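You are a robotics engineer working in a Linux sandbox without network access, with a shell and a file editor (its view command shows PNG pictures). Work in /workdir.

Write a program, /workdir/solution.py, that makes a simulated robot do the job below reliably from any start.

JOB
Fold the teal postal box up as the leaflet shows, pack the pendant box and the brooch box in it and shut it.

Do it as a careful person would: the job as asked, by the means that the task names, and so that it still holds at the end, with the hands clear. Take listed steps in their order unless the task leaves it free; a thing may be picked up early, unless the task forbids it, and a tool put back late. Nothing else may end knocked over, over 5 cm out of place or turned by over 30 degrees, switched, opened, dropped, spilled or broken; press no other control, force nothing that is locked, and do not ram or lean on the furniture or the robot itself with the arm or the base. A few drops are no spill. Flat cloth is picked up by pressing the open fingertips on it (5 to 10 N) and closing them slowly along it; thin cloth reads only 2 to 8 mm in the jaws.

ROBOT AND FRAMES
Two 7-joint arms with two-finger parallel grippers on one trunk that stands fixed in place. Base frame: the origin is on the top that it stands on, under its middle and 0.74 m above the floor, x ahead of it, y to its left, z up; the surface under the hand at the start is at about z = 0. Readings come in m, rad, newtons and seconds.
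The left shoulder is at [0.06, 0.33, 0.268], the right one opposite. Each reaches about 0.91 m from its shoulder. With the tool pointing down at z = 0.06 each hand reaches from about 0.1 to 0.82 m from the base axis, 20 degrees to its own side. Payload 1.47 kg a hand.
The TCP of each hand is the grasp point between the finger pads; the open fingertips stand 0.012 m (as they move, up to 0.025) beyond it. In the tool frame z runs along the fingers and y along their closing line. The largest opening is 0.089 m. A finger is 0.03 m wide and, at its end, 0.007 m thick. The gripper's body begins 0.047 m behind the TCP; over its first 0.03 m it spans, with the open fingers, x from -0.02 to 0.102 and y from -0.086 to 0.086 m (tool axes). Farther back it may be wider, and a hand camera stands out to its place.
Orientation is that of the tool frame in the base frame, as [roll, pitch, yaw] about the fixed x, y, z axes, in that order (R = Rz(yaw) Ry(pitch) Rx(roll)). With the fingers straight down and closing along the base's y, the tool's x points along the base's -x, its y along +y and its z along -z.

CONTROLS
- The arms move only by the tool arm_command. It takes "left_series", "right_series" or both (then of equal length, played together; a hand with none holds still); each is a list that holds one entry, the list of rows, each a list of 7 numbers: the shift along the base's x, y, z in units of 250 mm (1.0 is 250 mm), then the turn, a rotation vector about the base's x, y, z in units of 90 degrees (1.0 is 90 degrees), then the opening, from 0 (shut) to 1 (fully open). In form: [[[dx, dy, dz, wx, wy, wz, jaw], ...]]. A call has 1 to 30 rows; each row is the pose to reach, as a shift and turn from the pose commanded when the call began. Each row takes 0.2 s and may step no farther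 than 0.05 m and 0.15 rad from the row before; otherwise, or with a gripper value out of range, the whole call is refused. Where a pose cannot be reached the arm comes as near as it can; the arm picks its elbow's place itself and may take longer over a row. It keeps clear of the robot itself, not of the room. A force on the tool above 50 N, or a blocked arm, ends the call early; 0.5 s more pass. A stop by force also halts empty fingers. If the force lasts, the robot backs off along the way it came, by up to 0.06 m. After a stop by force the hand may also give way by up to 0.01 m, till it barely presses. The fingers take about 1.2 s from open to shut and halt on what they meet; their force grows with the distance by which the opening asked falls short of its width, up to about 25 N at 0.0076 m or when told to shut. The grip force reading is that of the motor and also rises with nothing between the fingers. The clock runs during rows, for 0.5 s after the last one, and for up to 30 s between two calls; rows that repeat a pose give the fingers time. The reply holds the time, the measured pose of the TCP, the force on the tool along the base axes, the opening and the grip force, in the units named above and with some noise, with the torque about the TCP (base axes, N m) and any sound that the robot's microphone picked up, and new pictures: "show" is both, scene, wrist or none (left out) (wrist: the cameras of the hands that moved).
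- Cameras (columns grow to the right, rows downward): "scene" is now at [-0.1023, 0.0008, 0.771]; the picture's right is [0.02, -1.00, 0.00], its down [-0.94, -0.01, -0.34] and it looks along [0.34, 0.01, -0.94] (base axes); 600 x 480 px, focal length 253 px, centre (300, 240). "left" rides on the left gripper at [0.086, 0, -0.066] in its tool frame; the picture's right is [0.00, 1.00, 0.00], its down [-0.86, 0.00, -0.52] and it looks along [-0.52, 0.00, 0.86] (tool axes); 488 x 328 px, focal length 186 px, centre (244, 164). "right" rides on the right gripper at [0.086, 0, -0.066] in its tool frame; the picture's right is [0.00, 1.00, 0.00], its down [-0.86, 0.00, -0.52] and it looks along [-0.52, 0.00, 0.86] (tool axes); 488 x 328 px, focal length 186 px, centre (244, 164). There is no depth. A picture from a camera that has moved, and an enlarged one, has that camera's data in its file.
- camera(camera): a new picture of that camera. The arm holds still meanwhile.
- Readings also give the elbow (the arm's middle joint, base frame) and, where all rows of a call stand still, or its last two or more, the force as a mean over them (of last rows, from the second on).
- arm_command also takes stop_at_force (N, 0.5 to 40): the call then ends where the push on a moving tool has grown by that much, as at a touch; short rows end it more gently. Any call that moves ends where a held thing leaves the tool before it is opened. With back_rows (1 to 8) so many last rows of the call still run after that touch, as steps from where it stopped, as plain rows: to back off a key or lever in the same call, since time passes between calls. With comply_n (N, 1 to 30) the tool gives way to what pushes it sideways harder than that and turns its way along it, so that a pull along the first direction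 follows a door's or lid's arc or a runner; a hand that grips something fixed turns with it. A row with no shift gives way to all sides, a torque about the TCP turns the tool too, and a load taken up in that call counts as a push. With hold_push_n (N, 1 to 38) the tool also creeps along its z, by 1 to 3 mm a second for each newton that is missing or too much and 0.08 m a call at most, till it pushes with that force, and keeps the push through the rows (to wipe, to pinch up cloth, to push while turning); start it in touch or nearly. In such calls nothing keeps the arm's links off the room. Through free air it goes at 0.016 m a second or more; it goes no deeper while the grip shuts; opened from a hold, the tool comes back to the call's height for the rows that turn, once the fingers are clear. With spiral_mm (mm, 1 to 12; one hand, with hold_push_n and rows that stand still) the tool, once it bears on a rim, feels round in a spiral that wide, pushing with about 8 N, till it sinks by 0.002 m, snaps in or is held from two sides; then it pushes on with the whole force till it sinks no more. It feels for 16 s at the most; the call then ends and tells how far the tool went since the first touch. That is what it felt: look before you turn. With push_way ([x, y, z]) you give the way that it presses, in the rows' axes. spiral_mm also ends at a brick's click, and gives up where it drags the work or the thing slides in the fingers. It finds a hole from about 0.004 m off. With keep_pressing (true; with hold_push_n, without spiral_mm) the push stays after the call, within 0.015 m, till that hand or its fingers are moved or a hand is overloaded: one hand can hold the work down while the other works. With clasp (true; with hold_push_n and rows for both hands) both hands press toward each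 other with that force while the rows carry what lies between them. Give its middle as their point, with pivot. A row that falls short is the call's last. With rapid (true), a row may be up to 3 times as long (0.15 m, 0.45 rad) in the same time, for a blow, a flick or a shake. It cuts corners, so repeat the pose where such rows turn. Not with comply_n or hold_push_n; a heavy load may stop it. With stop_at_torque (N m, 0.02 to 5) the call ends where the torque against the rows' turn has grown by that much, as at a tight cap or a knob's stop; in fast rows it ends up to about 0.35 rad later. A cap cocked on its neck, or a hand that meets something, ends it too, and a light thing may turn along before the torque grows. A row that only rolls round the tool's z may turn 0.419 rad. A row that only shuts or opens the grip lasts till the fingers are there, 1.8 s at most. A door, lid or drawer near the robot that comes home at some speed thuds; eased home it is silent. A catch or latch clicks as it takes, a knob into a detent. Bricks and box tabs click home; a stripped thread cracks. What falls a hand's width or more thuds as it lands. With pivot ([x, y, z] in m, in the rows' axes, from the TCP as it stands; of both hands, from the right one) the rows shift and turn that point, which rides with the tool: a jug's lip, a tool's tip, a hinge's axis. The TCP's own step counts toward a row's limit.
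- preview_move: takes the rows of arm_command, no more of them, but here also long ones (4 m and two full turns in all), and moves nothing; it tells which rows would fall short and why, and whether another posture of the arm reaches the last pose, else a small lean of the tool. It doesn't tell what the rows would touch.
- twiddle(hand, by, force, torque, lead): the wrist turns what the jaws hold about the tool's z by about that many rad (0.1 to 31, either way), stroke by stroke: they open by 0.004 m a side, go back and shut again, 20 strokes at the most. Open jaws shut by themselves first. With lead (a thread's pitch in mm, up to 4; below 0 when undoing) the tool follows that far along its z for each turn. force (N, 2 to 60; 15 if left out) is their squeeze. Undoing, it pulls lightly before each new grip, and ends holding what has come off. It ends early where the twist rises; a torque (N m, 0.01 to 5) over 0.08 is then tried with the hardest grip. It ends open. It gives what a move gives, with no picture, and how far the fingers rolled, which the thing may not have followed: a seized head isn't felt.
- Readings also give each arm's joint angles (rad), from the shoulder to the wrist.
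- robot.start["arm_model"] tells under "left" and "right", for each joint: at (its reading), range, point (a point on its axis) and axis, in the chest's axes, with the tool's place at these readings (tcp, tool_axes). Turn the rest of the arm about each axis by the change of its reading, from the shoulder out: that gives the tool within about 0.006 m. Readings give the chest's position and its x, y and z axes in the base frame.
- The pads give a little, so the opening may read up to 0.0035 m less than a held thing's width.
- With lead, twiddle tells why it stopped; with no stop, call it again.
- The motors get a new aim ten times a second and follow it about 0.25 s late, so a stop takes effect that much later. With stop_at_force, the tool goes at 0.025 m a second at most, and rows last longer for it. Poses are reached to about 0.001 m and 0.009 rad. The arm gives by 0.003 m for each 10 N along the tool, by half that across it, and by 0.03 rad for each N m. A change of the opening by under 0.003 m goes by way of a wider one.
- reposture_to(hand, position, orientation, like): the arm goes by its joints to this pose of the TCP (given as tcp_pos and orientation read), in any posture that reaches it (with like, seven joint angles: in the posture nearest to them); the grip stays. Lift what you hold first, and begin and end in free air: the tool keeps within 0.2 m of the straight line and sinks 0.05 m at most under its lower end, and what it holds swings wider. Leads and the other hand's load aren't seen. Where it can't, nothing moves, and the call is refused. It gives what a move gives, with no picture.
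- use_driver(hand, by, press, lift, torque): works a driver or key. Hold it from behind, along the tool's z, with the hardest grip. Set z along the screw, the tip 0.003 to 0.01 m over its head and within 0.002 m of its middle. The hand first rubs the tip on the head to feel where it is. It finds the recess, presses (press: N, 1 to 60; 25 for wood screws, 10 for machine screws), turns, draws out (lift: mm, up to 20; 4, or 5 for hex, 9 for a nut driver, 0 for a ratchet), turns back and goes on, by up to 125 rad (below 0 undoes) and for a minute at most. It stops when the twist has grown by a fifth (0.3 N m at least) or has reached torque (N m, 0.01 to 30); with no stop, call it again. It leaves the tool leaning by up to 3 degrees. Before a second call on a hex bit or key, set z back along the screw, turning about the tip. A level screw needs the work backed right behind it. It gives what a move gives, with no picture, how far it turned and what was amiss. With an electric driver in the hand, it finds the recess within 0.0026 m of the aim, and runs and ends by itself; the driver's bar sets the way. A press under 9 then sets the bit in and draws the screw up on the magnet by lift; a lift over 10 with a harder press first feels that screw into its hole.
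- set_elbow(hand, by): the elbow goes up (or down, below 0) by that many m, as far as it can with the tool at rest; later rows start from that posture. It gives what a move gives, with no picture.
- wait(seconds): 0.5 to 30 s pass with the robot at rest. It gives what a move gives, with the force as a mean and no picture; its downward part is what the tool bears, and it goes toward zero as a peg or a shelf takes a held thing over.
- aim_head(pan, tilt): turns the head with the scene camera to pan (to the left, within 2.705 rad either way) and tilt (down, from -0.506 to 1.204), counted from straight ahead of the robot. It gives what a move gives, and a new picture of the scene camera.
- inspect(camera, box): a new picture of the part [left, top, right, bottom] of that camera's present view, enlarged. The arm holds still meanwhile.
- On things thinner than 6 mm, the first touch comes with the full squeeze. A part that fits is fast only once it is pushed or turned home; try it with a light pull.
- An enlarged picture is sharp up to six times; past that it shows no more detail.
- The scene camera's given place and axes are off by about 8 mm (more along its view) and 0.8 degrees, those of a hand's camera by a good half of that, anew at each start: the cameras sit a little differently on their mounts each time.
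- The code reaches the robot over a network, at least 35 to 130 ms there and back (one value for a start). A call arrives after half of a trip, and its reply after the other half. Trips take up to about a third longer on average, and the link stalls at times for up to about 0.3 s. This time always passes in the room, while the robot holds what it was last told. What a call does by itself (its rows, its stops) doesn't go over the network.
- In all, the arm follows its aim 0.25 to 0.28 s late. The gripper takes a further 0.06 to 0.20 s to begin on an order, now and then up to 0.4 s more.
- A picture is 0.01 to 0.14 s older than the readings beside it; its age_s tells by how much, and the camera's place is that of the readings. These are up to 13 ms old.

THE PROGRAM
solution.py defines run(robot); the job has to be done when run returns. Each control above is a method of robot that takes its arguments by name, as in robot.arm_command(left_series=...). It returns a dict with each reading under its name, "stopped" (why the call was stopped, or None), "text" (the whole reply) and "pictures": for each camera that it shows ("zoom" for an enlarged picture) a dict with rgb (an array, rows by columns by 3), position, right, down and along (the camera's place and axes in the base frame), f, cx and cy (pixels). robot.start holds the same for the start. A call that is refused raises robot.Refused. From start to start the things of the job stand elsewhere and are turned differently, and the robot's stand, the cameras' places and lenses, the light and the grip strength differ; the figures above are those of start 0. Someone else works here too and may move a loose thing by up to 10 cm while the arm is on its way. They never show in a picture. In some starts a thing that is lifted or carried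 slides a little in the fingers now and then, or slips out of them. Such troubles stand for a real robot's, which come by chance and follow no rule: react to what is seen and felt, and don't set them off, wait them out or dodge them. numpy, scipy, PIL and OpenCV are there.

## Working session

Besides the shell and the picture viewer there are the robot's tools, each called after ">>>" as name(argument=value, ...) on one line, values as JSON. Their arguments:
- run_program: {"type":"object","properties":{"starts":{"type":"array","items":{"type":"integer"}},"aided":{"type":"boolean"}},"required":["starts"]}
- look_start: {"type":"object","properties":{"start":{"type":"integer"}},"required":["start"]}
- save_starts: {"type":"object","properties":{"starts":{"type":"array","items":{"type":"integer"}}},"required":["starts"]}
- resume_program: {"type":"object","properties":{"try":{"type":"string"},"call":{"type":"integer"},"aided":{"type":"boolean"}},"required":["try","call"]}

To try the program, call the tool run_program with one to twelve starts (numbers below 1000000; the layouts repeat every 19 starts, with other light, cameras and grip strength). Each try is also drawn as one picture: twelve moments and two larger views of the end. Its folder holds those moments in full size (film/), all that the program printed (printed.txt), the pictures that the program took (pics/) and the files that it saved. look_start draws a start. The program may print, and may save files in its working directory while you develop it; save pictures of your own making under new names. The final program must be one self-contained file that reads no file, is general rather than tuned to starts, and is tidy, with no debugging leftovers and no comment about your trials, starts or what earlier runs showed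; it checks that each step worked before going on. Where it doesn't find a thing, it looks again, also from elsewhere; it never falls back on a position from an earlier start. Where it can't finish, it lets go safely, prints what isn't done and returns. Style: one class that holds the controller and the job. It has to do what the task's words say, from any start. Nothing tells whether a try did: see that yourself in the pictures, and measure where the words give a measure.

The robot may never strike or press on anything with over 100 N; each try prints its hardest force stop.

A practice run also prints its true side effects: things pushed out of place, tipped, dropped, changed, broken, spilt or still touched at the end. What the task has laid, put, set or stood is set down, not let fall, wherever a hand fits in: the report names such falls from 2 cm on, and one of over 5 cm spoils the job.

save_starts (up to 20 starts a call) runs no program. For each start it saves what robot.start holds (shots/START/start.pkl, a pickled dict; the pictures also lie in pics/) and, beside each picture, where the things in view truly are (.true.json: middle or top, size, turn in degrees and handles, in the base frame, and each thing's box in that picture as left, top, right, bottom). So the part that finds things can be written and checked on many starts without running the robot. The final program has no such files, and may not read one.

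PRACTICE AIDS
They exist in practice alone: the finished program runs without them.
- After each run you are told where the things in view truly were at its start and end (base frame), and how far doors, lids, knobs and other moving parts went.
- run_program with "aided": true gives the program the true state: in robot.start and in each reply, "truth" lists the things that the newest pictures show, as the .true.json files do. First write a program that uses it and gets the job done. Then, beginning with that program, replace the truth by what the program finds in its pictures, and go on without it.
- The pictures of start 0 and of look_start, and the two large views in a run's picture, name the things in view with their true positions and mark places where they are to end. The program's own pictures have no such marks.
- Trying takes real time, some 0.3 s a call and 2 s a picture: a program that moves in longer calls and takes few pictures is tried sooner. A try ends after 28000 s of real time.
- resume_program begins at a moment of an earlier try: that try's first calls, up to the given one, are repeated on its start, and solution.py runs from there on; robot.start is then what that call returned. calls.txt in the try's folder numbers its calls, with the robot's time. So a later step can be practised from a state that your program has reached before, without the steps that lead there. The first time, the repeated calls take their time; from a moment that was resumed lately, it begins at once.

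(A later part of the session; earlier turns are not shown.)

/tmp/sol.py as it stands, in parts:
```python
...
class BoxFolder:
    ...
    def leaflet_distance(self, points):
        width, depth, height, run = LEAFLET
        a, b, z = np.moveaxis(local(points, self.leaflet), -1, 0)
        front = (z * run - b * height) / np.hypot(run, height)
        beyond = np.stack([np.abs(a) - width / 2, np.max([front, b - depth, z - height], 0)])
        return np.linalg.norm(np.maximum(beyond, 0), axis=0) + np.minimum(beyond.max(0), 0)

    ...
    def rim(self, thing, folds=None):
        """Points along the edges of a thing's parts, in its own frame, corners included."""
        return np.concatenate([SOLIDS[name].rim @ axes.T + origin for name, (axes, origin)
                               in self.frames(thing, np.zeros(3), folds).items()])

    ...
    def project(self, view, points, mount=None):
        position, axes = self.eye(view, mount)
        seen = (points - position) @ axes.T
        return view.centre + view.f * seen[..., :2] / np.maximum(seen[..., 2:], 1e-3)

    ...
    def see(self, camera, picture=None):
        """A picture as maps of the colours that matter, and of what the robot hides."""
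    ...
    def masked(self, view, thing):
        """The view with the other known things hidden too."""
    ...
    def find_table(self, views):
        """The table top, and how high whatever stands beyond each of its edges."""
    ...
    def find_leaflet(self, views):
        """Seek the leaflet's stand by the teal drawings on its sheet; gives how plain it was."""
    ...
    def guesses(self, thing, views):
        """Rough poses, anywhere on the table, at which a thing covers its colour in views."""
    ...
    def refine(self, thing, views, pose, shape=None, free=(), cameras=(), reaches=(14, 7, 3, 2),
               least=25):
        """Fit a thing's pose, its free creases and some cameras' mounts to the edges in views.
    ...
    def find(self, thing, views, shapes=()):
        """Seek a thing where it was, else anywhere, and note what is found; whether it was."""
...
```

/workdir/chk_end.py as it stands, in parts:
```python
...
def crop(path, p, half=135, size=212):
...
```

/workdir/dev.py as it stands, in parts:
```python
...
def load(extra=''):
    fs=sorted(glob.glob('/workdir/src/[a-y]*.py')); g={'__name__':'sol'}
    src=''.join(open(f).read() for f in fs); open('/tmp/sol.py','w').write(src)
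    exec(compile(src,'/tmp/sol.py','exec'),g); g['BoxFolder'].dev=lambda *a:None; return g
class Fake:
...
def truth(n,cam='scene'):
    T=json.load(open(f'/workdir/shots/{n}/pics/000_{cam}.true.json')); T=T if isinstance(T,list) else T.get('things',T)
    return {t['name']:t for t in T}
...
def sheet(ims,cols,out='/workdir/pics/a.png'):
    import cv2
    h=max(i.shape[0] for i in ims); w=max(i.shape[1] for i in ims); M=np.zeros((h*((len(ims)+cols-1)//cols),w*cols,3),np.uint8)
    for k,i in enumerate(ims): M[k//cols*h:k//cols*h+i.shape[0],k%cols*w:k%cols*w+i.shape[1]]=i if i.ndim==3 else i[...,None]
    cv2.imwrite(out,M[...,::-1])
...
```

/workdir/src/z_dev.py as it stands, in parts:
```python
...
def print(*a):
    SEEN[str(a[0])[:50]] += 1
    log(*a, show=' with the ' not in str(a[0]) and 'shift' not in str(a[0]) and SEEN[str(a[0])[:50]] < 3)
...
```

View /workdir/pics/ends.png

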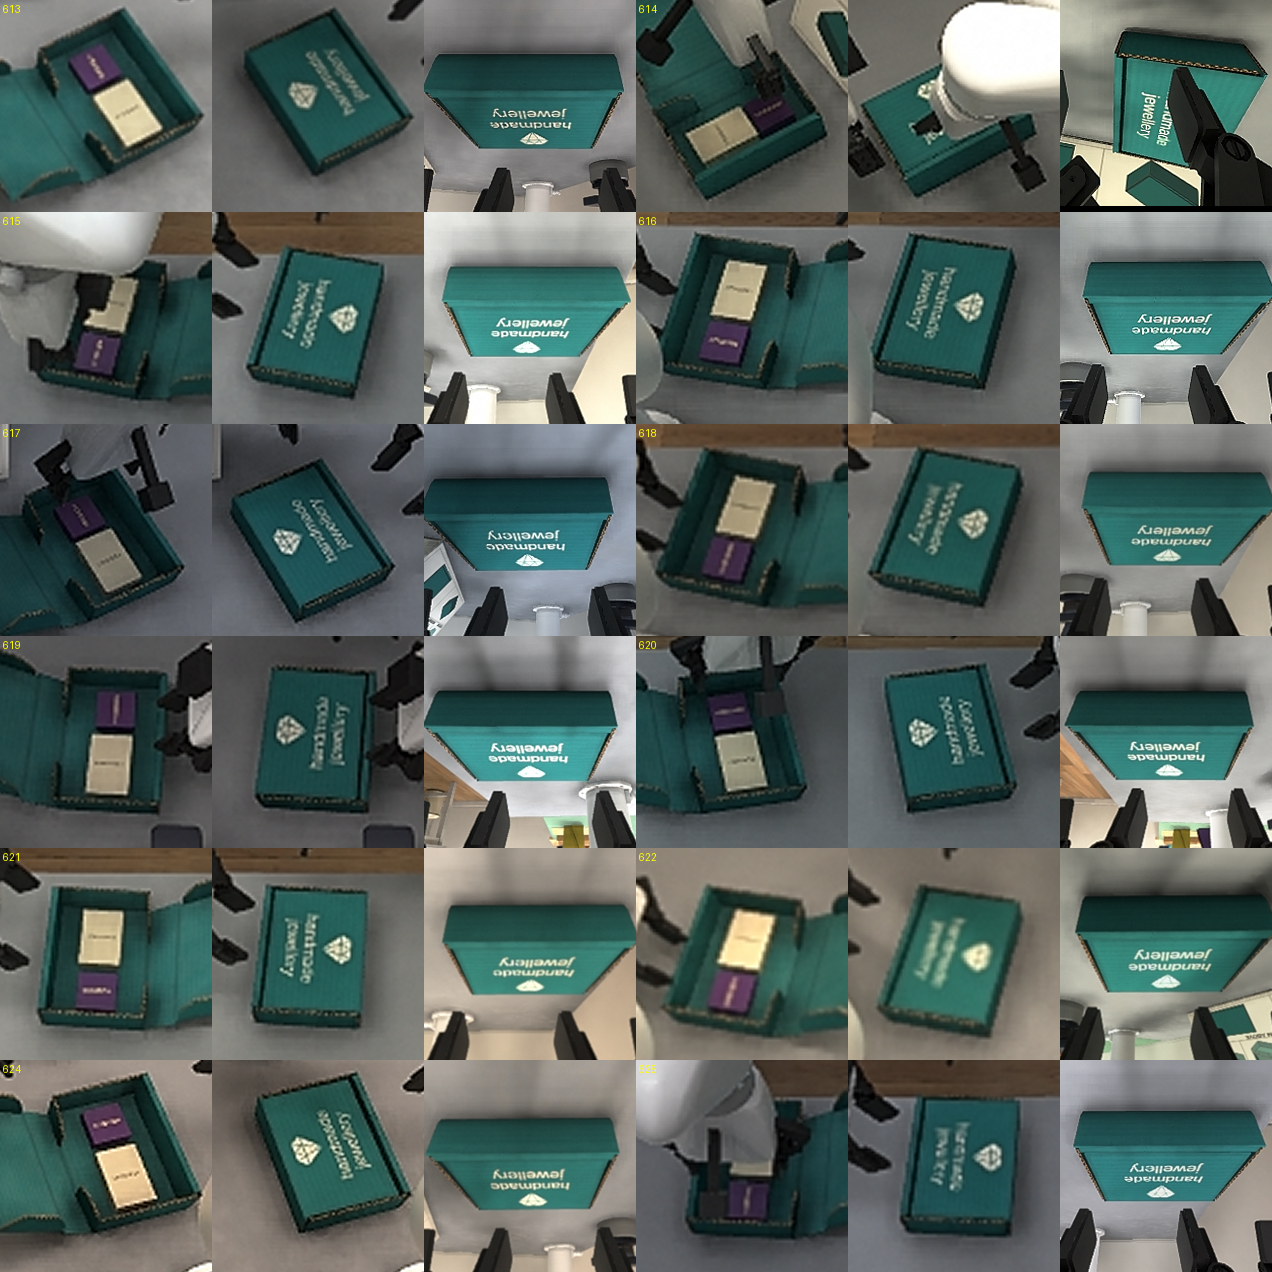

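```bash
cd /workdir && python - <<'E'
from PIL import Image, ImageDraw
sets=[('100_start611',['142','147','161','172','175','180','189','194']),('101_start622',['001','139','146','156','162','175','193','199','209','217','224','234'])]
tiles=[]
for r,ns in sets:
    for n in ns:
        im=Image.open(f'runs/{r}/pics/{n}_scene.png').convert('RGB').crop((130,70,430,310)).resize((340,272),Image.BICUBIC)
        ImageDraw.Draw(im).text((4,4),r[-3:]+' '+n,fill=(255,0,0)); tiles.append(im)
out=Image.new('RGB',(340*5,272*4))
for i,t in enumerate(tiles): out.paste(t,(340*(i%5),272*(i//5)))
out.save('pics/leafmove.png')
E
cat src/g_plan.py; grep -n "def find_leaflet" -A62 src/e_vision.py
```

```text
    # Planning

    def track(self, hand, points, style, ignore=()):
        """Follow way points, for many cases at once: first postures, balls and clearances."""
        first, reached = self.posture(hand, points[0], style)
        alive, joints = np.flatnonzero(reached), first[reached]
        balls = np.zeros((len(first), len(points), 37, 4), np.float32)
        room = np.full((len(first), len(points)), -np.inf)
        for i, point in enumerate(points):
            if not len(alive):
                break
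            joints, found = self.follow(hand, joints, Way(point.tip[alive], point.axes[alive],
                                                          point.opening))
            balls[alive, i] = self.balls(hand, joints, point.opening)
            room[alive, i] = np.minimum(self.clearance(hand, balls[alive, i], ignore),
                                        200 * (self.joint_room(hand, joints) - 0.06) * found)
            joints, alive = (part[room[alive, i] > 0] for part in (joints, alive))
        return first, balls, room

    def rate(self, task, poses, enough, hands=HANDS):
        """For each pose of the box, the clearance of the best way to do a task, and its plan."""
        sweep = np.stack([self.rim(BOX, shape) for shape in task.shapes])
        sweep = sweep[:, np.ptp(sweep, axis=0).max(1) > 1].reshape(-1, 3)
        limit = np.full(len(poses), enough)
        if len(sweep):
            limit = np.minimum(limit, self.box_room(thinned(sweep, 20), poses))
        packed, pace = self.contents(), (130, 30) if len(poses) > 1 else (40, 10)
        best, plans, tracks = np.zeros(len(poses)), [None] * len(poses), {}

        def tracked(hand, path, style):
            key = hand, id(path), style
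            if key not in tracks:
                points = [placed(point, poses) for point in spaced(path, *pace)]
                first, balls, room = self.track(hand, points, style, packed)
                low = [self.beyond_edges(point.tip).max(-1) for point in points
                       if point.tip[0, 2] < 4]
                tracks[key] = first, balls, np.min([room.min(1), *np.negative(low)], 0)
            return tracks[key]

        styles = [(work, hold) for work in STYLES for hold in STYLES if STYLES[0] in (work, hold)]
        for (style, hold_style), option, hand in itertools.product(styles, task.options, hands):
            if (best + 3 > limit).all() or not option.hold and hold_style != STYLES[0]:
                continue
            first, balls, room = tracked(hand, option.path, style)
            room, postures = np.minimum(room, limit), {hand: first}
            if option.hold and (room > best + 3).any():
                helper = OTHER[hand]
                postures[helper], held, held_room = tracked(helper, option.hold, hold_style)
                room = np.minimum(room, held_room)
                mine = np.flatnonzero(room > best + 3)
                one, two = balls[mine][:, :, None], held[mine][:, None]
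                apart = np.minimum(gap(one[..., 4:17, :], two[..., 4:, :]),
                                   gap(one[..., 17:, :], two[..., 4:17, :]))
                apart[:, 0, 0] -= SHYNESS
                room[mine] = np.minimum(room[mine], apart.min((1, 2)))
            for i in np.flatnonzero(room > best + 3):
                best[i] = room[i]
                plans[i] = Plan(option, hand, {k: v[i] for k, v in postures.items()}, balls[i])
        return best, plans

    def carry_grips(self):
        """Ways to take hold of the box: by a side that stands, or else by pressing on it."""
        walls = [s for name, s in SIDE.items() if self.folds[f'{name} side'] > 60]
        axes, origin = self.frames(BOX, (0, 0, 0))['floor']
        if walls:
            return [way(origin + axes @ (87 * s, 0, 22), tool(camera), 36)
                    for s in walls for camera in (90, 270)]
        return [way((0, v, CARD), tool(camera), 70) for v in (-100, 30, 160)
                for camera in (0, 90, 180, 270)]

    def carry_map(self):
        """Poses that the box may take, with a graph of the carries and new grips between them."""
        counts, steps = np.array([41, 41, 36]), np.array([25, 25, 10])
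        cells = np.stack(np.indices(counts), -1).reshape(-1, 3)
        poses = self.pose + (cells - counts // 2) * steps
        points = thinned(self.rim(BOX), 20)
        floor = min(12, self.box_room(points, self.pose) - 2)
        keep = np.arange(len(poses))
        for few in (points[-1:], points[::12], points):
            room = np.concatenate([self.box_room(few, poses[keep[some]])
                                   for some in batches(len(keep))])
            keep, room = keep[room > floor], room[room > floor]
        poses, count = poses[keep], len(keep)
        torus = cKDTree(cells[keep], boxsize=[99, 99, counts[2]])
        first, second = torus.query_pairs(1.8, output_type='ndarray').T
        crowding = 1 + np.maximum(25 - room, 0) / 4
        lengths = (pose_distance(poses[first], poses[second])
                   * (crowding[first] + crowding[second]) / 2)
        grips = list(itertools.product(HANDS, self.carry_grips()))
        packed = self.contents()
        changes, edges = pose_change(poses[first], poses[second]), []
        for layer, (hand, grip) in enumerate(grips, 1):
            path = [placed(point, poses) for point in (raised(grip, self.hover()), grip)]
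            joints, _, room = self.track(hand, path, STYLES[0], packed)
            good = room.min(1) > 10
            linked = good[first] & good[second] & (abs(joints[first] - joints[second]).max(1) < 1)
            if grip.tip[2] <= CARD:
                # Pressed card turns as a pull at that point turns it, however the hand turns.
                lever = 45 - grip.tip[1]
                pull = ((changes[:, :2] * ray(poses[first, 2])).sum(1)
                        - grip.tip[1] * np.radians(changes[:, 2]))
                veer = np.degrees(lever * pull / (115 ** 2 + lever ** 2))
                linked &= abs(veer - changes[:, 2]) < 4
            edges.append((first[linked] + layer * count, second[linked] + layer * count,
                          lengths[linked]))
            good = np.flatnonzero(good)
            edges.append((good, good + layer * count, np.full(len(good), 120)))
        first, second, lengths = map(np.concatenate, zip(*edges))
        size = count * (len(grips) + 1)
        return poses, grips, sparse.csr_matrix((lengths, (first, second)), (size, size))

    def best_place(self, stages, poses, costs):
        """Which pose serves the most of the tasks to come, and the cheapest of those."""
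        pool = np.flatnonzero(np.isfinite(costs) & np.all(
            [pose_distance(poses, pose) > 30 for pose in self.bad_places], 0))
        pool = pool[np.argsort(costs[pool])]
        pool = pool[np.unique((np.linspace(0, 1, 500) ** 2 * (len(pool) - 1)).astype(int))]
        shape, chosen, flat = dict(self.folds), None, len(self.carry_grips()) > 4
        for stage in stages:
            tasks = [task for task in (build(shape) for build in stage) if not task.done]
            if not tasks:
                continue
            rooms = np.array([self.rate(task, poses[pool], 18)[0] for task in tasks])
            least = 15 if chosen is not None else np.clip(rooms.max(), 8, 12 if flat else 15)
            served = (rooms >= least).sum(0)
            if not served.any():
                break
            pool = pool[served >= (1 if flat else served.max())]
            chosen = pool[0]
            if flat or served.max() < len(tasks):
                break
            for task in tasks:
                shape = {name: angle if task.shapes[-1][name] == task.shapes[0][name]
                         else task.shapes[-1][name] for name, angle in shape.items()}
        return chosen

180:    def find_leaflet(self, views):
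181-        """Seek the leaflet's stand by the teal drawings on its sheet; gives how plain it was."""
182-        evidence = []
183-        for view in views:
184-            shown = ~view.hidden
185-            if self.pose is not None:
186-                shown &= ~self.covered(view, self.surface(BOX, self.pose), 1)
187-            evidence.append((view, (2 * view.colours['drawing'] - 1) * shown))
188-        spots = [(across, up) + share * ray(angle) * (half, 45) for share in (0.4, 1)
189-                 for across, up, half in DRAWINGS for angle in range(0, 360, 33)]
190-        pose, score = self.search(evidence, self.on_leaflet(spots), self.table, (560, 560, 180),
191-                                  (25, 25, 8), np.repeat([1, -0.85], len(spots) // 2), 25)
192-        if score > 0.2:
193-            self.leaflet = pose
194-        return score
195-
196-    def guesses(self, thing, views):
197-        """Rough poses, anywhere on the table, at which a thing covers its colour in views."""
198-        evidence, blobs = [], []
199-        points = self.surface(thing)
200-        for view in views:
201-            colour = view.colours[thing] * (self.on_table(view) | (thing == BOX))
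202-            evidence.append((view, (2 * colour - 1) * ~view.hidden))
203-            solidly = ndimage.binary_opening(colour * ~view.hidden > 0.6, iterations=2)
204-            _, _, stats, middles = cv2.connectedComponentsWithStats(np.uint8(solidly))
205-            position = self.eye(view)[0]
206-            for area, line in zip(stats[1:, 4], self.rays(view, middles[1:])):
207-                reach = (points[:, 2].mean() - position[2]) / line[2]
208-                share = area * (reach / view.f) ** 2 / np.ptp(points[:, :2], axis=0).prod()
209-                blobs.append((abs(np.log(share)), position + reach * line))
210-        size = np.abs(points[:, :2]).max()
211-        fits = [self.search(evidence, points, (*middle[:2], yaw), (0.5 * size, 0.5 * size, 45),
212-                            (size / 14 + 2, size / 14 + 2, 9))
213-                for _, middle in sorted(blobs, key=lambda blob: blob[0])[:3]
214-                for yaw in range(0, 360, 90)]
215-        return [pose for pose, score in fits if score > 0.2]
216-
217-    def outline(self, view, frames):
218-        """Samples of a thing's edges at which its colour should begin or end in a view."""
219-        names = np.concatenate([[name] * len(SOLIDS[name].edges) for name in frames])
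220-        edges = np.concatenate([SOLIDS[name].edges for name in frames])
221-        pixels, onward = (self.project(view, self.carried(frames, names, points))
222-                          for points in (edges[:, :3], edges[:, :3] + edges[:, 3:]))
223-        along = onward - pixels
224-        across = along[:, ::-1] * [1, -1] / (np.linalg.norm(along, axis=1, keepdims=True) + 1e-9)
225-        keep = np.flatnonzero(self.sample(view.hidden, pixels, 1) < 0.01)
226-
227-        def face(shift):
228-            return self.shows_face(frames, self.eye(view)[0],
229-                                   self.rays(view, pixels[keep] + shift * across[keep]))
230-
231-        ahead, behind = face(0.6), face(-0.6)
232-        across[keep[behind]] *= -1
233-        keep = keep[ahead != behind]
234-        keep = keep[face(2.2)]  # slivers of a face are lost in the blur
235-        return names[keep], edges[keep, :3], pixels[keep], across[keep]
236-
237-    @staticmethod
238-    def carried(frames, names, points):
239-        moved = np.empty_like(points)
240-        for name, (axes, origin) in frames.items():
241-            mine = names == name
242-            moved[mine] = points[mine] @ axes.T + origin
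```

View /workdir/pics/leafmove.png

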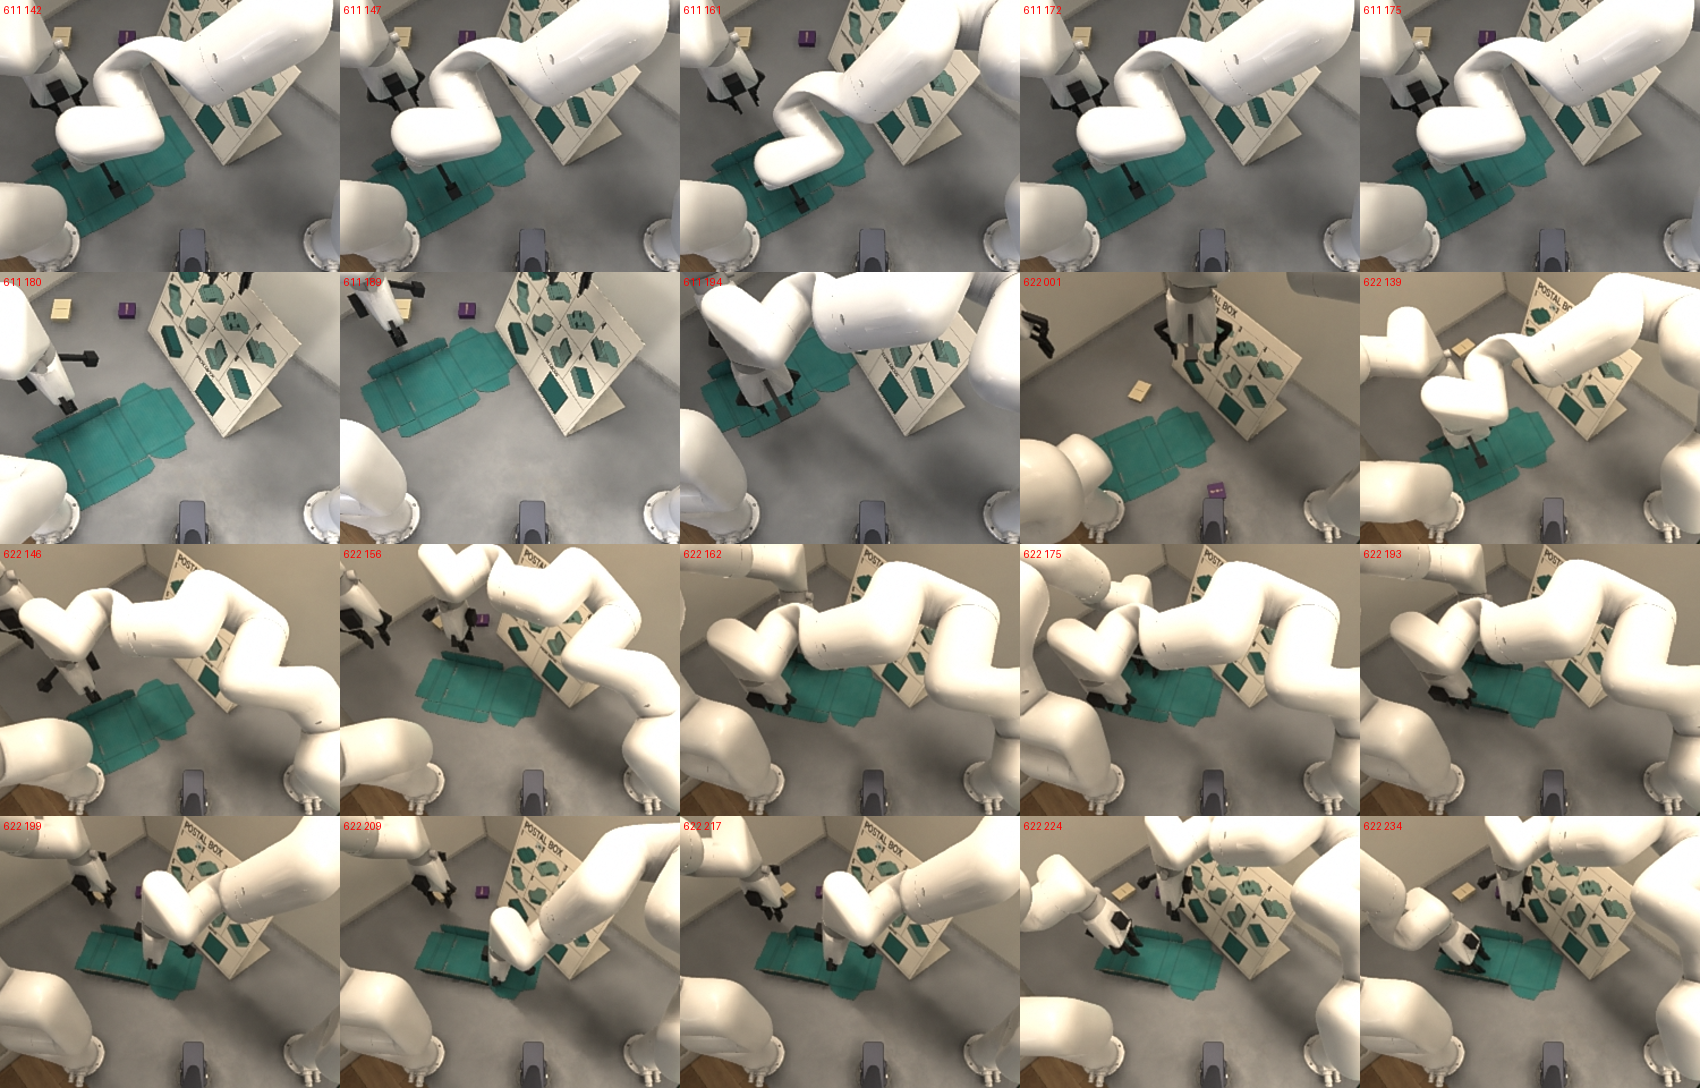

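```bash
cd /workdir && cat dev.py | head -90; sed -n 1,179p src/e_vision.py; cat src/z_dev.py | head -110
```

```text
"offline helpers"
import glob,pickle,json,sys,time
import numpy as np
np.set_printoptions(precision=1,suppress=True,linewidth=200)
def load(extra=''):
    fs=sorted(glob.glob('/workdir/src/[a-y]*.py')); g={'__name__':'sol'}
    src=''.join(open(f).read() for f in fs); open('/tmp/sol.py','w').write(src)
    exec(compile(src,'/tmp/sol.py','exec'),g); g['BoxFolder'].dev=lambda *a:None; return g
class Fake:
    class Refused(Exception): pass
    def __init__(s,n): s.start=pickle.load(open(f'/workdir/shots/{n}/start.pkl','rb'))
def truth(n,cam='scene'):
    T=json.load(open(f'/workdir/shots/{n}/pics/000_{cam}.true.json')); T=T if isinstance(T,list) else T.get('things',T)
    return {t['name']:t for t in T}
IDS=[i for i in range(19) if i!=15]
def sheet(ims,cols,out='/workdir/pics/a.png'):
    import cv2
    h=max(i.shape[0] for i in ims); w=max(i.shape[1] for i in ims); M=np.zeros((h*((len(ims)+cols-1)//cols),w*cols,3),np.uint8)
    for k,i in enumerate(ims): M[k//cols*h:k//cols*h+i.shape[0],k%cols*w:k%cols*w+i.shape[1]]=i if i.ndim==3 else i[...,None]
    cv2.imwrite(out,M[...,::-1])
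def states(run):
    f=open(glob.glob(f'/workdir/runs/{run}*')[0]+'/states.pkl','rb'); L=[]
    try:
        while 1: L.append(pickle.load(f))
    except EOFError: return L
def restore(g,S,keep):
    import copy; keep=copy.deepcopy(keep); g.__dict__.update(keep); g.aim={h:S['Way'](*w) for h,w in keep['aim'].items()}
def pair(a,b):
    D=np.linalg.norm(a[:,None,:3]-b[None,:,:3],axis=-1)-a[:,None,3]-b[None,:,3]; i,j=np.unravel_index(D.argmin(),D.shape); return int(D.min()),int(i),int(j)
    # Vision

    def eye(self, view, mount=None):
        """A camera's place and axes, corrected for the way it sits on its mount."""
        mount = self.mounts[view.camera] if mount is None else mount
        return view.position + mount[3:] @ view.axes, turn(mount[:3]) @ view.axes

    def project(self, view, points, mount=None):
        position, axes = self.eye(view, mount)
        seen = (points - position) @ axes.T
        return view.centre + view.f * seen[..., :2] / np.maximum(seen[..., 2:], 1e-3)

    def rays(self, view, pixels=None):
        if pixels is None:
            pixels = np.stack(np.indices(view.shape)[::-1], -1)
        flat = (pixels - view.centre) / view.f
        rays = np.concatenate([flat, np.ones_like(flat[..., :1])], -1) @ self.eye(view)[1]
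        return rays / np.linalg.norm(rays, axis=-1, keepdims=True)

    def on_table(self, view):
        """Which pixels look toward the table top."""
        position, rays = self.eye(view)[0], self.rays(view)
        ground = position - rays * position[2] / np.minimum(rays[..., 2:], -1e-3)
        return self.beyond_edges(ground).max(-1) < -10

    @staticmethod
    def sample(image, pixels, outside=0):
        flat = np.clip(pixels, -1e4, 1e4).reshape(-1, 2)
        return ndimage.map_coordinates(image, flat.T[::-1], np.float32, order=1, cval=outside
                                       ).reshape(pixels.shape[:-1])

    def balance(self, camera, tints, levels):
        """The tint and the brightness that a camera gives the grey table top."""
        grey, brightness = self.greys.get(camera, (np.zeros(2), 120))
        for window in (0.2,) if camera in self.greys else (0.36, 0.28, 0.2):
            plain = np.abs(tints - grey).max(-1) < window
            if plain.sum() < 2000:
                return grey, brightness
            grey, brightness = np.median(tints[plain], 0), np.median(levels[plain])
        self.greys.setdefault(camera, (grey, brightness))
        return grey, brightness

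    def see(self, camera, picture=None):
        """A picture as maps of the colours that matter, and of what the robot hides."""
        picture = picture or self.call('camera', camera=camera)['pictures'][camera]
        view = View(camera, np.array(picture['position']) * 1000,
                    np.array([picture[axis] for axis in ('right', 'down', 'along')]),
                    picture['f'], np.array([picture['cx'], picture['cy']]) - 0.5,
                    picture['rgb'].shape[:2], None, None)
        position, rays = self.eye(view)[0], self.rays(view).astype(np.float32)
        balls = [ball for hand in HANDS for ball in self.balls_now(hand)]
        balls += [(MAST_SLANT * z, 0, 120 + z, 22) for z in range(0, 560, 20)]
        balls += [(x, 0, 105, 33) for x in range(-95, 60, 25)] + [(0, 0, 5, 56)]
        hidden = np.zeros(view.shape, bool)
        for *middle, radius in balls:
            middle = np.float32(middle - position)
            if middle @ middle > (radius + 15) ** 2:
                hidden |= rays @ middle > np.sqrt(middle @ middle - (radius + 2) ** 2)

        rgb = cv2.GaussianBlur(picture['rgb'].astype(np.float32), (0, 0), 0.7) + 6
        tint = np.log(rgb[..., [0, 2]] / rgb[..., 1:2])
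        top = self.on_table(view) & ~hidden & (rgb.max(-1) < 255)
        grey, brightness = self.balance(camera, tint[top], rgb[top, 1])
        red, blue = np.moveaxis(tint - grey, -1, 0)
        dark = (rgb.max(-1) < 0.3 * brightness) & (np.maximum(abs(red), abs(blue)) < 0.2)
        hidden |= ndimage.binary_dilation(ndimage.binary_opening(dark, iterations=2), iterations=3)
        soft_red, soft_blue = (cv2.GaussianBlur(part, (0, 0), 1.2) for part in (red, blue))
        pale = (np.abs(soft_red - 0.02) < 0.07) & (rgb.max(-1) < 258)
        peak = np.percentile(rgb[..., 1], 99.8)  # overexposed, cream comes out as plain white
        white = max(min(0.89 * peak, 210), brightness + 12)
        glare = np.clip((rgb[..., 1] - white) / (0.1 * peak), 0, 1)
        cream = np.clip((-blue - 0.04) / 0.13, 0, 1) * (np.abs(red - 0.03) < 0.16)
        colours = {
            BOX: np.clip((blue - red - 2 * np.abs(blue)) / 0.5 - 0.05, 0, 1),
            'pendant box': np.maximum(cream, glare),
            'brooch box': np.clip(np.minimum(red / 0.28, blue / 0.36), 0, 1),
            'drawing': np.clip(np.minimum(blue - red, -red) / 0.12 - 0.3, 0, 1),
            'shade': np.log(rgb.sum(-1)),
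            'grey': pale & (np.abs(soft_blue) < 0.035),
            'beige': pale & (np.abs(soft_blue + 0.1) < 0.055),
            'green': (soft_red < -0.12) & (soft_blue < -0.15),
            'wood': (soft_red > 0.12) & (soft_blue < -0.2)}
        return view._replace(colours={k: v.astype(np.float32) for k, v in colours.items()},
                             hidden=hidden)

    def covered(self, view, points, grow):
        """The pixels of the convex shape spanned by some points."""
        mask = np.zeros(view.shape, np.uint8)
        pixels = self.project(view, points)
        pixels = pixels[np.abs(pixels).max(1) < 1e4]
        if len(pixels) > 2:
            cv2.fillConvexPoly(mask, cv2.convexHull(pixels.round().astype(np.int32)), 1)
        return cv2.dilate(mask, np.ones((2 * grow + 1,) * 2)) > 0

    @staticmethod
    def on_leaflet(spots=((-210, 0), (210, 0), (-210, 297), (210, 297))):
        """Spots on the leaflet's sheet, else its corners, in the frame of its stand."""
        *_, height, run = LEAFLET
        return np.array(spots) @ [(1, 0, 0), np.array([0, run, height]) / np.hypot(run, height)]

    def masked(self, view, thing):
        """The view with the other known things hidden too."""
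        hidden = view.hidden.copy()
        if self.leaflet is not None:
            hidden |= self.covered(view, place(self.on_leaflet(), self.leaflet), 2)
        for item in ITEMS:
            if item != thing and self.poses[item] is not None:
                hidden |= self.covered(view, self.surface(item, self.poses[item]), 2)
        if thing != BOX and self.pose is not None:
            for name, (axes, origin) in self.frames(BOX, self.pose).items():
                points = SOLIDS[name].edges[:, :3] @ axes.T + origin
                if points[:, 2].max() > 15:
                    hidden |= self.covered(view, points, 1)
        return view._replace(hidden=hidden)

    def search(self, evidence, points, middle, spans, steps, signs=1, keep=1):
        """The pose that puts points on the best evidence in the views, and how good that is."""
        best, steps = np.array([middle], float), np.array(steps, float)
        signs = signs * np.ones(len(points))
        for _ in range(3):
            grid = itertools.product(*(step * np.arange(-(span // step), span // step + 1)
                                       for span, step in zip(spans, steps)))
            poses = (best[:, None] + list(grid)).reshape(-1, 3)
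            few = slice(0, None, max(1, len(points) * len(poses) // 4_000_000))
            scores, areas = np.zeros((2, len(poses)))
            for view, image in evidence:
                distance = np.linalg.norm(view.position - best[0] * [1, 1, 0])
                image = cv2.GaussianBlur(np.float32(image), (0, 0),
                                         0.5 + 0.4 * steps[0] * view.f / distance)
                for some in batches(len(poses)):
                    pixels = self.project(view, place(points[few], poses[some]))
                    spread = np.clip(pixels, 0, view.shape[::-1])
                    spread -= spread.mean(1, keepdims=True)
                    area = np.sqrt(np.abs(np.linalg.det(np.swapaxes(spread, 1, 2) @ spread)))
                    scores[some] += area * (self.sample(image, pixels) * signs[few]).mean(1)
                    areas[some] += area
            scores /= areas + 1e-9
            best, spans, steps = poses[np.argsort(-scores)[:keep]], 1.4 * steps, steps / 3
        return best[0], scores.max()

    def find_table(self, views):
        """The table top, and how high whatever stands beyond each of its edges."""
        cell, half = 8, 150
        ground = np.dstack([*(np.indices((2 * half + 1,) * 2)[::-1] - half) * cell,
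                            np.zeros((2 * half + 1,) * 2)])
        seen, lines = dict.fromkeys(('grey', 'beige', 'green', 'wood', BOX), 0), []
        for view in views:
            pixels = self.project(view, ground)
            shown = self.sample(view.hidden, pixels, 1) < 0.01
            seen = {colour: np.maximum(known, self.sample(view.colours[colour], pixels) * shown)
                    for colour, known in seen.items()}
            shade = cv2.GaussianBlur(self.sample(view.colours['shade'], pixels), (0, 0), 0.8)
            slope = np.stack(np.gradient(shade), -1) @ [1j, 1]
            # Squared, the slope tells which way an edge runs, whichever side is the brighter.
            lines.append(slope ** 2 / (abs(slope) ** 2 + 0.02 ** 2)
                         * ndimage.binary_erosion(shown, iterations=3))
        lines = np.take_along_axis(np.array(lines), np.abs(lines).argmax(0)[None], 0)[0]
        evidence = (0.4 * seen['grey'] - 0.2 * seen['beige'] + 2 * seen[BOX]
                    - 2 * (seen['green'] + seen['wood']))
        top = np.ones((TABLE[1] // cell + 1, TABLE[0] // cell + 1))
        rim = np.zeros_like(top)
        rim[:, [0, -1]], rim[[0, -1]] = 1, -1
        fits = []
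        for yaw in range(0, 180):
            twist = cv2.getRotationMatrix2D((half, half), yaw, 1)
            edges = (lines * np.exp(-2j * np.radians(yaw))).real
            sums = sum(cv2.filter2D(cv2.warpAffine(np.float32(image), twist, image.shape), -1,
                                    kernel / np.abs(kernel).sum(), borderType=cv2.BORDER_CONSTANT)
                       for image, kernel in ((evidence, top), (edges, rim)))
            _, score, _, spot = cv2.minMaxLoc(sums)
            fits.append((score, *(spin(yaw)[:2, :2] @ (np.array(spot) - half) * cell), yaw))
        self.table = np.array(max(fits)[1:])
        beyond = self.beyond_edges(ground)
        for edge in range(4):
            strip = (np.abs(beyond[..., edge] - 90) < 60) & (np.sort(beyond)[..., -2] < 0)
            grey, beige, bench, drop, _ = (shares[strip].sum() for shares in seen.values())
            self.edge_heights[edge] = (3000 if grey + beige >= bench + drop else
                                       250 if bench > 0.15 * drop else -1000)



SHORT = {'left side': 'ls', 'right side': 'rs', 'left front ear': 'lfe', 'right front ear': 'rfe', 'left back ear': 'lbe',
         'right back ear': 'rbe', 'front wall': 'fw', 'wall top': 'wt', 'inner wall': 'iw', 'back wall': 'bw', 'lid': 'lid',
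         'left wing': 'lw', 'right wing': 'rw', 'flap': 'fl'}
import builtins, os
LOG = open('log.txt', 'w')
def log(*a, show=False):
    builtins.print(*a, file=LOG, flush=True)
    if show: builtins.print(*a)
SEEN = Counter()
def print(*a):
    SEEN[str(a[0])[:50]] += 1
    log(*a, show=' with the ' not in str(a[0]) and 'shift' not in str(a[0]) and SEEN[str(a[0])[:50]] < 3)
_call = BoxFolder.call
def call(self, control, **arguments):
    reply = _call(self, control, **arguments)
    self.count = getattr(self, 'count', 0) + 1
    if not hasattr(self, 'truth'): self.truth = {}
    if control not in ('camera', 'aim_head'): self.truth = {}
    for t in reply.get('truth') or []:
        if control in ('camera', 'aim_head'):
            self.truth[t['name'].replace('teal postal box', '').strip().replace('lid ', '') or BOX] = t
    if reply.get('stopped'):
        log('   STOP', self.count, reply['stopped'][:70], self.reading['left_force'], self.reading['right_force'], show='held thing' not in reply['stopped'])
    for line in reply['text'].split('\n'):
        if 'heard' in line or 'out of reach' in line: log('   !', self.count, line[:120], show='click' not in line)
    if control == 'arm_command' and self.pose is not None:
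        h = 'left' if 'left_series' in arguments else 'right'
        builtins.print(self.count, h[0], self.tip(h), f'w{self.measured(h).opening:.0f}', self.force('left'), self.force('right'), ' '.join(f'{x:.2f}' for x in self.joints(h)[0]), file=TRACE, flush=True)
    if control in ('arm_command', 'reposture_to') and self.leaflet is not None:
        for h in HANDS:
            b = self.balls_now(h); c = self.room(b[None, 4:], list(ITEMS))[0]
            if c < 0: log('   tight', self.count, h, round(c), np.argmin([self.room(x[None], list(ITEMS)) for x in b[4:]]) + 4, self.measured(h).tip)
    for t in reply.get('truth') or []:
        if t['name'] == 'postal box leaflet' and self.leaflet is not None:
            now = np.r_[np.array(t['centre'][:2]) * 1000, t['yaw']]
            if np.abs(now - getattr(self, 'leaf', 0)).max() > 1.5:
                self.leaf = now; e = self.leaflet + np.r_[ray(self.leaflet[2] + 90) * 96.5, 0] - now
                log('   LEAFLET', self.count, now, 'est err', e[:2] @ spin(now[2])[:2, :2], round(wrap(e[2], 180), 1))
    if control == 'wait' and arguments['seconds'] >= 1 and 'truth' in self.robot.start and PEEK:
        T = {t['name'].replace('teal postal box', '').strip().replace('lid ', ''): t for c in ('scene', *HANDS) for t in self.robot.camera(camera=c).get('truth') or []}
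        self.count += 3
        log('      peek', ' '.join(f"{SHORT[k]}={t['now']:.0f}" for k, t in T.items() if k in SHORT and abs(t['now'] - self.folds[k]) > 8))
    return reply
PEEK = True
TRACE = open('trace.txt', 'w')
def dev(self, thing, fit):
    T = getattr(self, 'truth', {}); q, pose, folds = fit
    out = f'   [{getattr(self, "count", 0)}] {thing[:7]} q{q:.2f}'
    if pose is None: return log(out)
    out += ' %.0f,%.0f,%.0f' % tuple(pose)
    if thing in ITEMS:
        t = T.get(thing)
        if t: out += ' err %.1f %.1f %.1f' % tuple(np.r_[pose[:2] - np.array(t['centre'][:2]) * 1000, wrap(pose[2] - t['yaw'], 90)])
        return log(out)
    if BOX in T:
        yaw = T[BOX]['yaw']; flat = not T[BOX].get('tilt')
        cs = [np.array(T[k]['pivot'][:2]) * 1000 - spin(yaw)[:2, :2] @ m for k, m in
              (('back wall', (0, 64)), ('front wall', (0, -64)), ('left side', (-86.5, 0)), ('right side', (86.5, 0))) if k in T and (flat or k == 'back wall')]
        if flat: cs.append(np.array(T[BOX]['centre'][:2]) * 1000)
        else: out += f' tilt{T[BOX]["tilt"]:.0f}'
        if cs: out += ' err ' + ' '.join(f'{x:.1f}' for x in np.r_[(pose[:2] - np.mean(cs, 0)) @ spin(yaw)[:2, :2], wrap(pose[2] - yaw)])
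    last = self.__dict__.setdefault('last', {})
    for k, a in folds.items():
        t = T.get(k, {}).get('now', np.nan)
        if k in SHORT and (abs(a - last.get(k, 0)) > 6 or abs(a - t) > 7):
            out += f' {SHORT[k]}={a:.0f}' + (f'({t:.0f})' if abs(a - t) > 1.5 else '' if t == t else '?'); last[k] = a
    log(out + (' reared' if folds['reared'] else ''))
import pickle, copy
_find = BoxFolder.find
STATES = open('states.pkl', 'wb')
def find(self, thing, views, shapes=()):
    keep = {k: getattr(self, k, None) for k in ('aim', 'mounts', 'greys', 'table', 'edge_heights', 'leaflet', 'poses', 'folds', 'count', 'truth')}
    keep['aim'] = {h: tuple(w) for h, w in self.aim.items()}
    keep['reading'] = {k: v for k, v in self.reading.items() if k not in ('pictures', 'truth', 'text')}
    pickle.dump((keep, thing, [v.camera for v in views], list(shapes)), STATES); STATES.flush()
    self.got = [Fit(0, None, None)]
    found = _find(self, thing, views, shapes)
    self.dev(thing, max(self.got, key=QUALITY))
    return found
_fits, _refine, _best = BoxFolder.fits, BoxFolder.refine, BoxFolder.best_place
def fits(self, *a):
    r = _fits(self, *a); self.got += r; return r
def refine(self, *a, **k):
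    r = _refine(self, *a, **k)
    if k.get('cameras'): self.dev('calib' + str(len(k['cameras'])), r)
    return r
def best_place(self, stages, poses, costs):
    r = _best(self, stages, poses, costs)
    print('   shift from', self.pose.round(), 'to', None if r is None else poses[r].round()); return r
BoxFolder.fits, BoxFolder.refine, BoxFolder.best_place = fits, refine, best_place
BoxFolder.find = find
BoxFolder.call, BoxFolder.dev = call, dev
np.set_printoptions(precision=1, suppress=True, linewidth=200)
_withdraw = BoxFolder.withdraw
_work = BoxFolder.work_through
def work(self, st):
    try: _work(self, st)
    except Setback: raise
    except Exception:
        import traceback; log(traceback.format_exc(), show=True); raise
BoxFolder.work_through = work
def withdraw(self):
    import resource; _withdraw(self); log('rss', resource.getrusage(0).ru_maxrss >> 10)
BoxFolder.withdraw = withdraw
```

>>> save_starts(starts=[611,622,614])

```text
shots/611: start.pkl, pics/000_scene.true.json, pics/000_right.true.json, pics/000_left.true.json
shots/622: start.pkl, pics/000_scene.true.json, pics/000_right.true.json, pics/000_left.true.json
shots/614: start.pkl, pics/000_scene.true.json, pics/000_right.true.json, pics/000_left.true.json
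```

```bash
cd /workdir && export OMP_NUM_THREADS=1 && grep -h "LEAFLET" runs/09*/log.txt runs/08*/log.txt 2>/dev/null | head -40; grep -l LEAFLET runs/*/log.txt | tr '\n' ' '; grep -n "shift from\|LEAFLET\|tight" runs/097_start535/log.txt | head -30; cat > leaf_gap.py <<'E'
from dev import *
import cv2
S=load()
def pic(r,n):
    m=json.load(open(f'runs/{r}/pics/{n}.json')); m['rgb']=cv2.imread(f'runs/{r}/pics/{n}.png')[...,::-1]; return m
ims=[]
for r,n,a,b,end in (('100_start611',611,'180','189',None),('101_start622',622,'146','156',None)):
    g=S['BoxFolder'](Fake(n)); T=truth(n)['postal box leaflet']
    yaw=T['yaw']; true=np.r_[np.array(T['centre'][:2])*1000-S['ray'](yaw+90)*96.5,yaw]
    for _ in range(2):
        vs=[g.see('scene',pic(r,k)) for k in('000_scene','001_scene')]; g.find_table(vs)
    fits=[g.refine(S['BOX'],vs,p) for p in g.guesses(S['BOX'],vs)]
    g.refine(S['BOX'],vs,max(fits,key=S['QUALITY']).pose,cameras=['scene']); g.find(S['BOX'],vs)
    print(n,'size',T.get('size'),'box',g.pose,'leaflet q',g.find_leaflet(vs),g.leaflet,'true',true)
    est=g.leaflet.copy(); g.folds['left side']=88
    g.balls_now=lambda h:np.array([[0,0,-500,1.]])
    for k in (a,b):
        v=g.see('scene',pic(r,k+'_scene')); g.leaflet=est
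        m=g.masked(v,S['BOX'])
        f=max([g.refine(S['BOX'],[m],p) for p in g.guesses(S['BOX'],[m])],key=S['QUALITY'])
        pts=S['place'](g.rim(S['BOX']),f.pose); d1=g.leaflet_distance(pts).min(); g.leaflet=true; d2=g.leaflet_distance(pts).min()
        print('  ',k,round(f.quality,2),f.pose,'gap to est',round(d1),'to true',round(d2))
        im=cv2.resize(np.ascontiguousarray(pic(r,k+'_scene')['rgb']),None,fx=3,fy=3,interpolation=cv2.INTER_CUBIC)
        for p in g.project(v,pts): cv2.circle(im,tuple(int(x) for x in p*3+1),1,(255,255,0),-1)
        for pose,c in((true,(255,0,0)),(est,(0,0,255))):
            q=g.project(v,S['place'](np.array([(-210,0,0),(210,0,0),(210,193,0),(-210,193,0.)]),pose))
            cv2.polylines(im,[(q*3+1).astype(np.int32)],True,c,1)
        ims.append(im[330:830,480:1130])
sheet(ims,2)
E
python leaf_gap.py
```

```text
   LEAFLET 8 [-192.   30.   95.] est err [-1.8 -0.1] -0.8
   LEAFLET 137 [-262.   38.   98.] est err [-4.5  5.9] 0.9
   LEAFLET 2 [ 516.  -48. -140.] est err [10.1  9. ] 0.0
   LEAFLET 55 [-192.   30.   95.] est err [-3.9  5.8] 0.3
   LEAFLET 2 [ 498.  -56. -149.] est err [11.2 13.9] -0.9
   LEAFLET 2 [ 498.  -56. -149.] est err [ 9.2 15. ] -0.8
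   LEAFLET 2 [547. -33. -76.] est err [4.8 2. ] 0.7
   LEAFLET 2 [ 498.  -56. -149.] est err [0.3 3.5] 0.1
   LEAFLET 159 [-238.    1.   86.] est err [1.3 2.3] 1.3
   LEAFLET 48 [-204.   70.   92.] est err [7.9 7.3] 0.7
   LEAFLET 44 [-192.   30.   95.] est err [0.4 2.7] -0.6
   LEAFLET 2 [547. -33. -76.] est err [-8.8  2.2] 0.7
   LEAFLET 76 [547. -33. -76.] est err [2.7 5.1] 0.7
   LEAFLET 76 [547. -33. -76.] est err [2.7 5.1] 0.7
   LEAFLET 48 [-192.   30.   95.] est err [-5.8 10.2] -3.9
   LEAFLET 2 [ 498.  -56. -149.] est err [-4.3 -1.8] 0.1
   LEAFLET 390 [-248.   31.   93.] est err [-3.8 -0.7] 0.3
   LEAFLET 124 [-262.   38.   98.] est err [-4.9  6.4] -4.4
   LEAFLET 494 [-203.  -48.   89.] est err [-1.5  0.5] 0.1
   LEAFLET 58 [-177.  -66.   93.] est err [ 1.3 -1.3] 0.1
   LEAFLET 2 [ 549.   12. -100.] est err [3.5 1.7] 1.7
   LEAFLET 58 [-204.   70.   92.] est err [-2.1 -0.1] -0.1
   LEAFLET 463 [-189.  -41.   98.] est err [11.9 21.5] -0.7
   LEAFLET 2 [547. -33. -76.] est err [-58.1 -86.3] -63.3
   LEAFLET 50 [559. -32. -79.] est err [-34.3 -79.3] -46.8
   LEAFLET 497 [ 549. -144.  -74.] est err [-146.   -35.5] -51.8
   LEAFLET 2 [537. 116. -83.] est err [2.9 7.3] 0.6
   LEAFLET 2 [ 499.   26. -144.] est err [8.  6.5] 0.0
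   LEAFLET 442 [-225.  -69.   93.] est err [4.9 3.7] 0.6
   LEAFLET 401 [-236.   38.   74.] est err [-3.   5.9] 0.9
   LEAFLET 2 [500. 141. -83.] est err [1.7 6.5] 1.4
   LEAFLET 129 [503. 141. -82.] est err [5.6 0.1] 0.4
   LEAFLET 435 [-248.   31.   93.] est err [-4.4  6.1] 1.4
   LEAFLET 435 [-262.   38.   98.] est err [-4.5  5.9] 0.9
   LEAFLET 461 [-203.  -48.   89.] est err [4.6 6. ] 0.1
   LEAFLET 58 [-177.  -66.   93.] est err [1.7 6.7] 0.6
   LEAFLET 2 [ 516.  -48. -140.] est err [ 3.2 -0.2] 0.8
   LEAFLET 2 [ 549.   12. -100.] est err [1.5 2.9] 1.6
   LEAFLET 44 [-204.   70.   92.] est err [2.  7.6] 0.7
   LEAFLET 2 [544.  11. -98.] est err [ 7.2 -0.9] -0.3
runs/064_start1/log.txt runs/064_start2/log.txt runs/064_start3/log.txt runs/064_start5/log.txt runs/064_start6/log.txt runs/067_start2/log.txt runs/067_start4/log.txt runs/067_start6/log.txt runs/067_start7/log.txt runs/067_start8/log.txt runs/067_start9/log.txt runs/070_start10/log.txt runs/070_start11/log.txt runs/070_start2/log.txt runs/070_start9/log.txt runs/071_start12/log.txt runs/071_start13/log.txt runs/071_start14/log.txt runs/071_start16/log.txt runs/072_start0/log.txt runs/072_start1/log.txt runs/072_start14/log.txt runs/072_start17/log.txt runs/072_start3/log.txt runs/075_start19/log.txt runs/075_start21/log.txt runs/075_start23/log.txt runs/075_start24/log.txt runs/075_start25/log.txt runs/075_start26/log.txt runs/075_start27/log.txt runs/075_start28/log.txt runs/076_start24/log.txt runs/077_start25/log.txt runs/082_start20/log.txt runs/082_start22/log.txt runs/082_start29/log.txt runs/082_start30/log.txt runs/082_start31/log.txt runs/082_start32/log.txt runs/082_start35/log.txt runs/082_start36/log.txt runs/082_start37/log.txt runs/082_start40/log.txt runs/082_start43/log.txt runs/082_start44/log.txt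 runs/087_start45/log.txt runs/087_start46/log.txt runs/087_start47/log.txt runs/087_start48/log.txt runs/087_start49/log.txt runs/087_start50/log.txt runs/087_start51/log.txt runs/087_start52/log.txt runs/087_start54/log.txt runs/087_start55/log.txt runs/087_start57/log.txt runs/087_start59/log.txt runs/088_start56/log.txt runs/088_start58/log.txt runs/088_start60/log.txt runs/088_start61/log.txt runs/088_start62/log.txt runs/088_start63/log.txt runs/088_start66/log.txt runs/088_start68/log.txt runs/088_start70/log.txt runs/088_start74/log.txt runs/088_start76/log.txt runs/088_start78/log.txt runs/096_start514/log.txt runs/097_start106/log.txt runs/097_start109/log.txt runs/097_start514/log.txt runs/097_start516/log.txt runs/097_start535/log.txt runs/097_start570002/log.txt runs/097_start79/log.txt runs/097_start80/log.txt runs/097_start93/log.txt runs/097_start96/log.txt runs/097_start97/log.txt runs/098_start570002/log.txt runs/099_start570002/log.txt 5:   LEAFLET 2 [ 498.  -56. -149.] est err [ 9.2 15. ] -0.8
22:   shift from [235. 255. 210.] to [435. 205. 120.]
82:   shift from [416. 205. 120.] to [491. 305. 110.]
121:   shift from [491. 304. 110.] to [366. 204. 130.]
611 size [0.42, 0.193, 0.265] box [239.2 256.2 210.7] leaflet q 0.6556119483520914 [450.4  18.4 212.1] true [ 448.3   26.7 -149. ]
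   180 0.7 [239.1 252.4 211. ] gap to est 42 to true 34
   189 0.86 [440.9 303.9 210.7] gap to est -15 to true -19
622 size [0.42, 0.193, 0.265] box [242.4 260.2 206.5] leaflet q 0.43476471270169437 [463.8  15.3 220.1] true [ 454.    25.9 -140. ]
   146 0.66 [242.7 260.1 206.4] gap to est 53 to true 40
   156 0.9 [416.5 236.4 166.6] gap to est -15 to true -28
```

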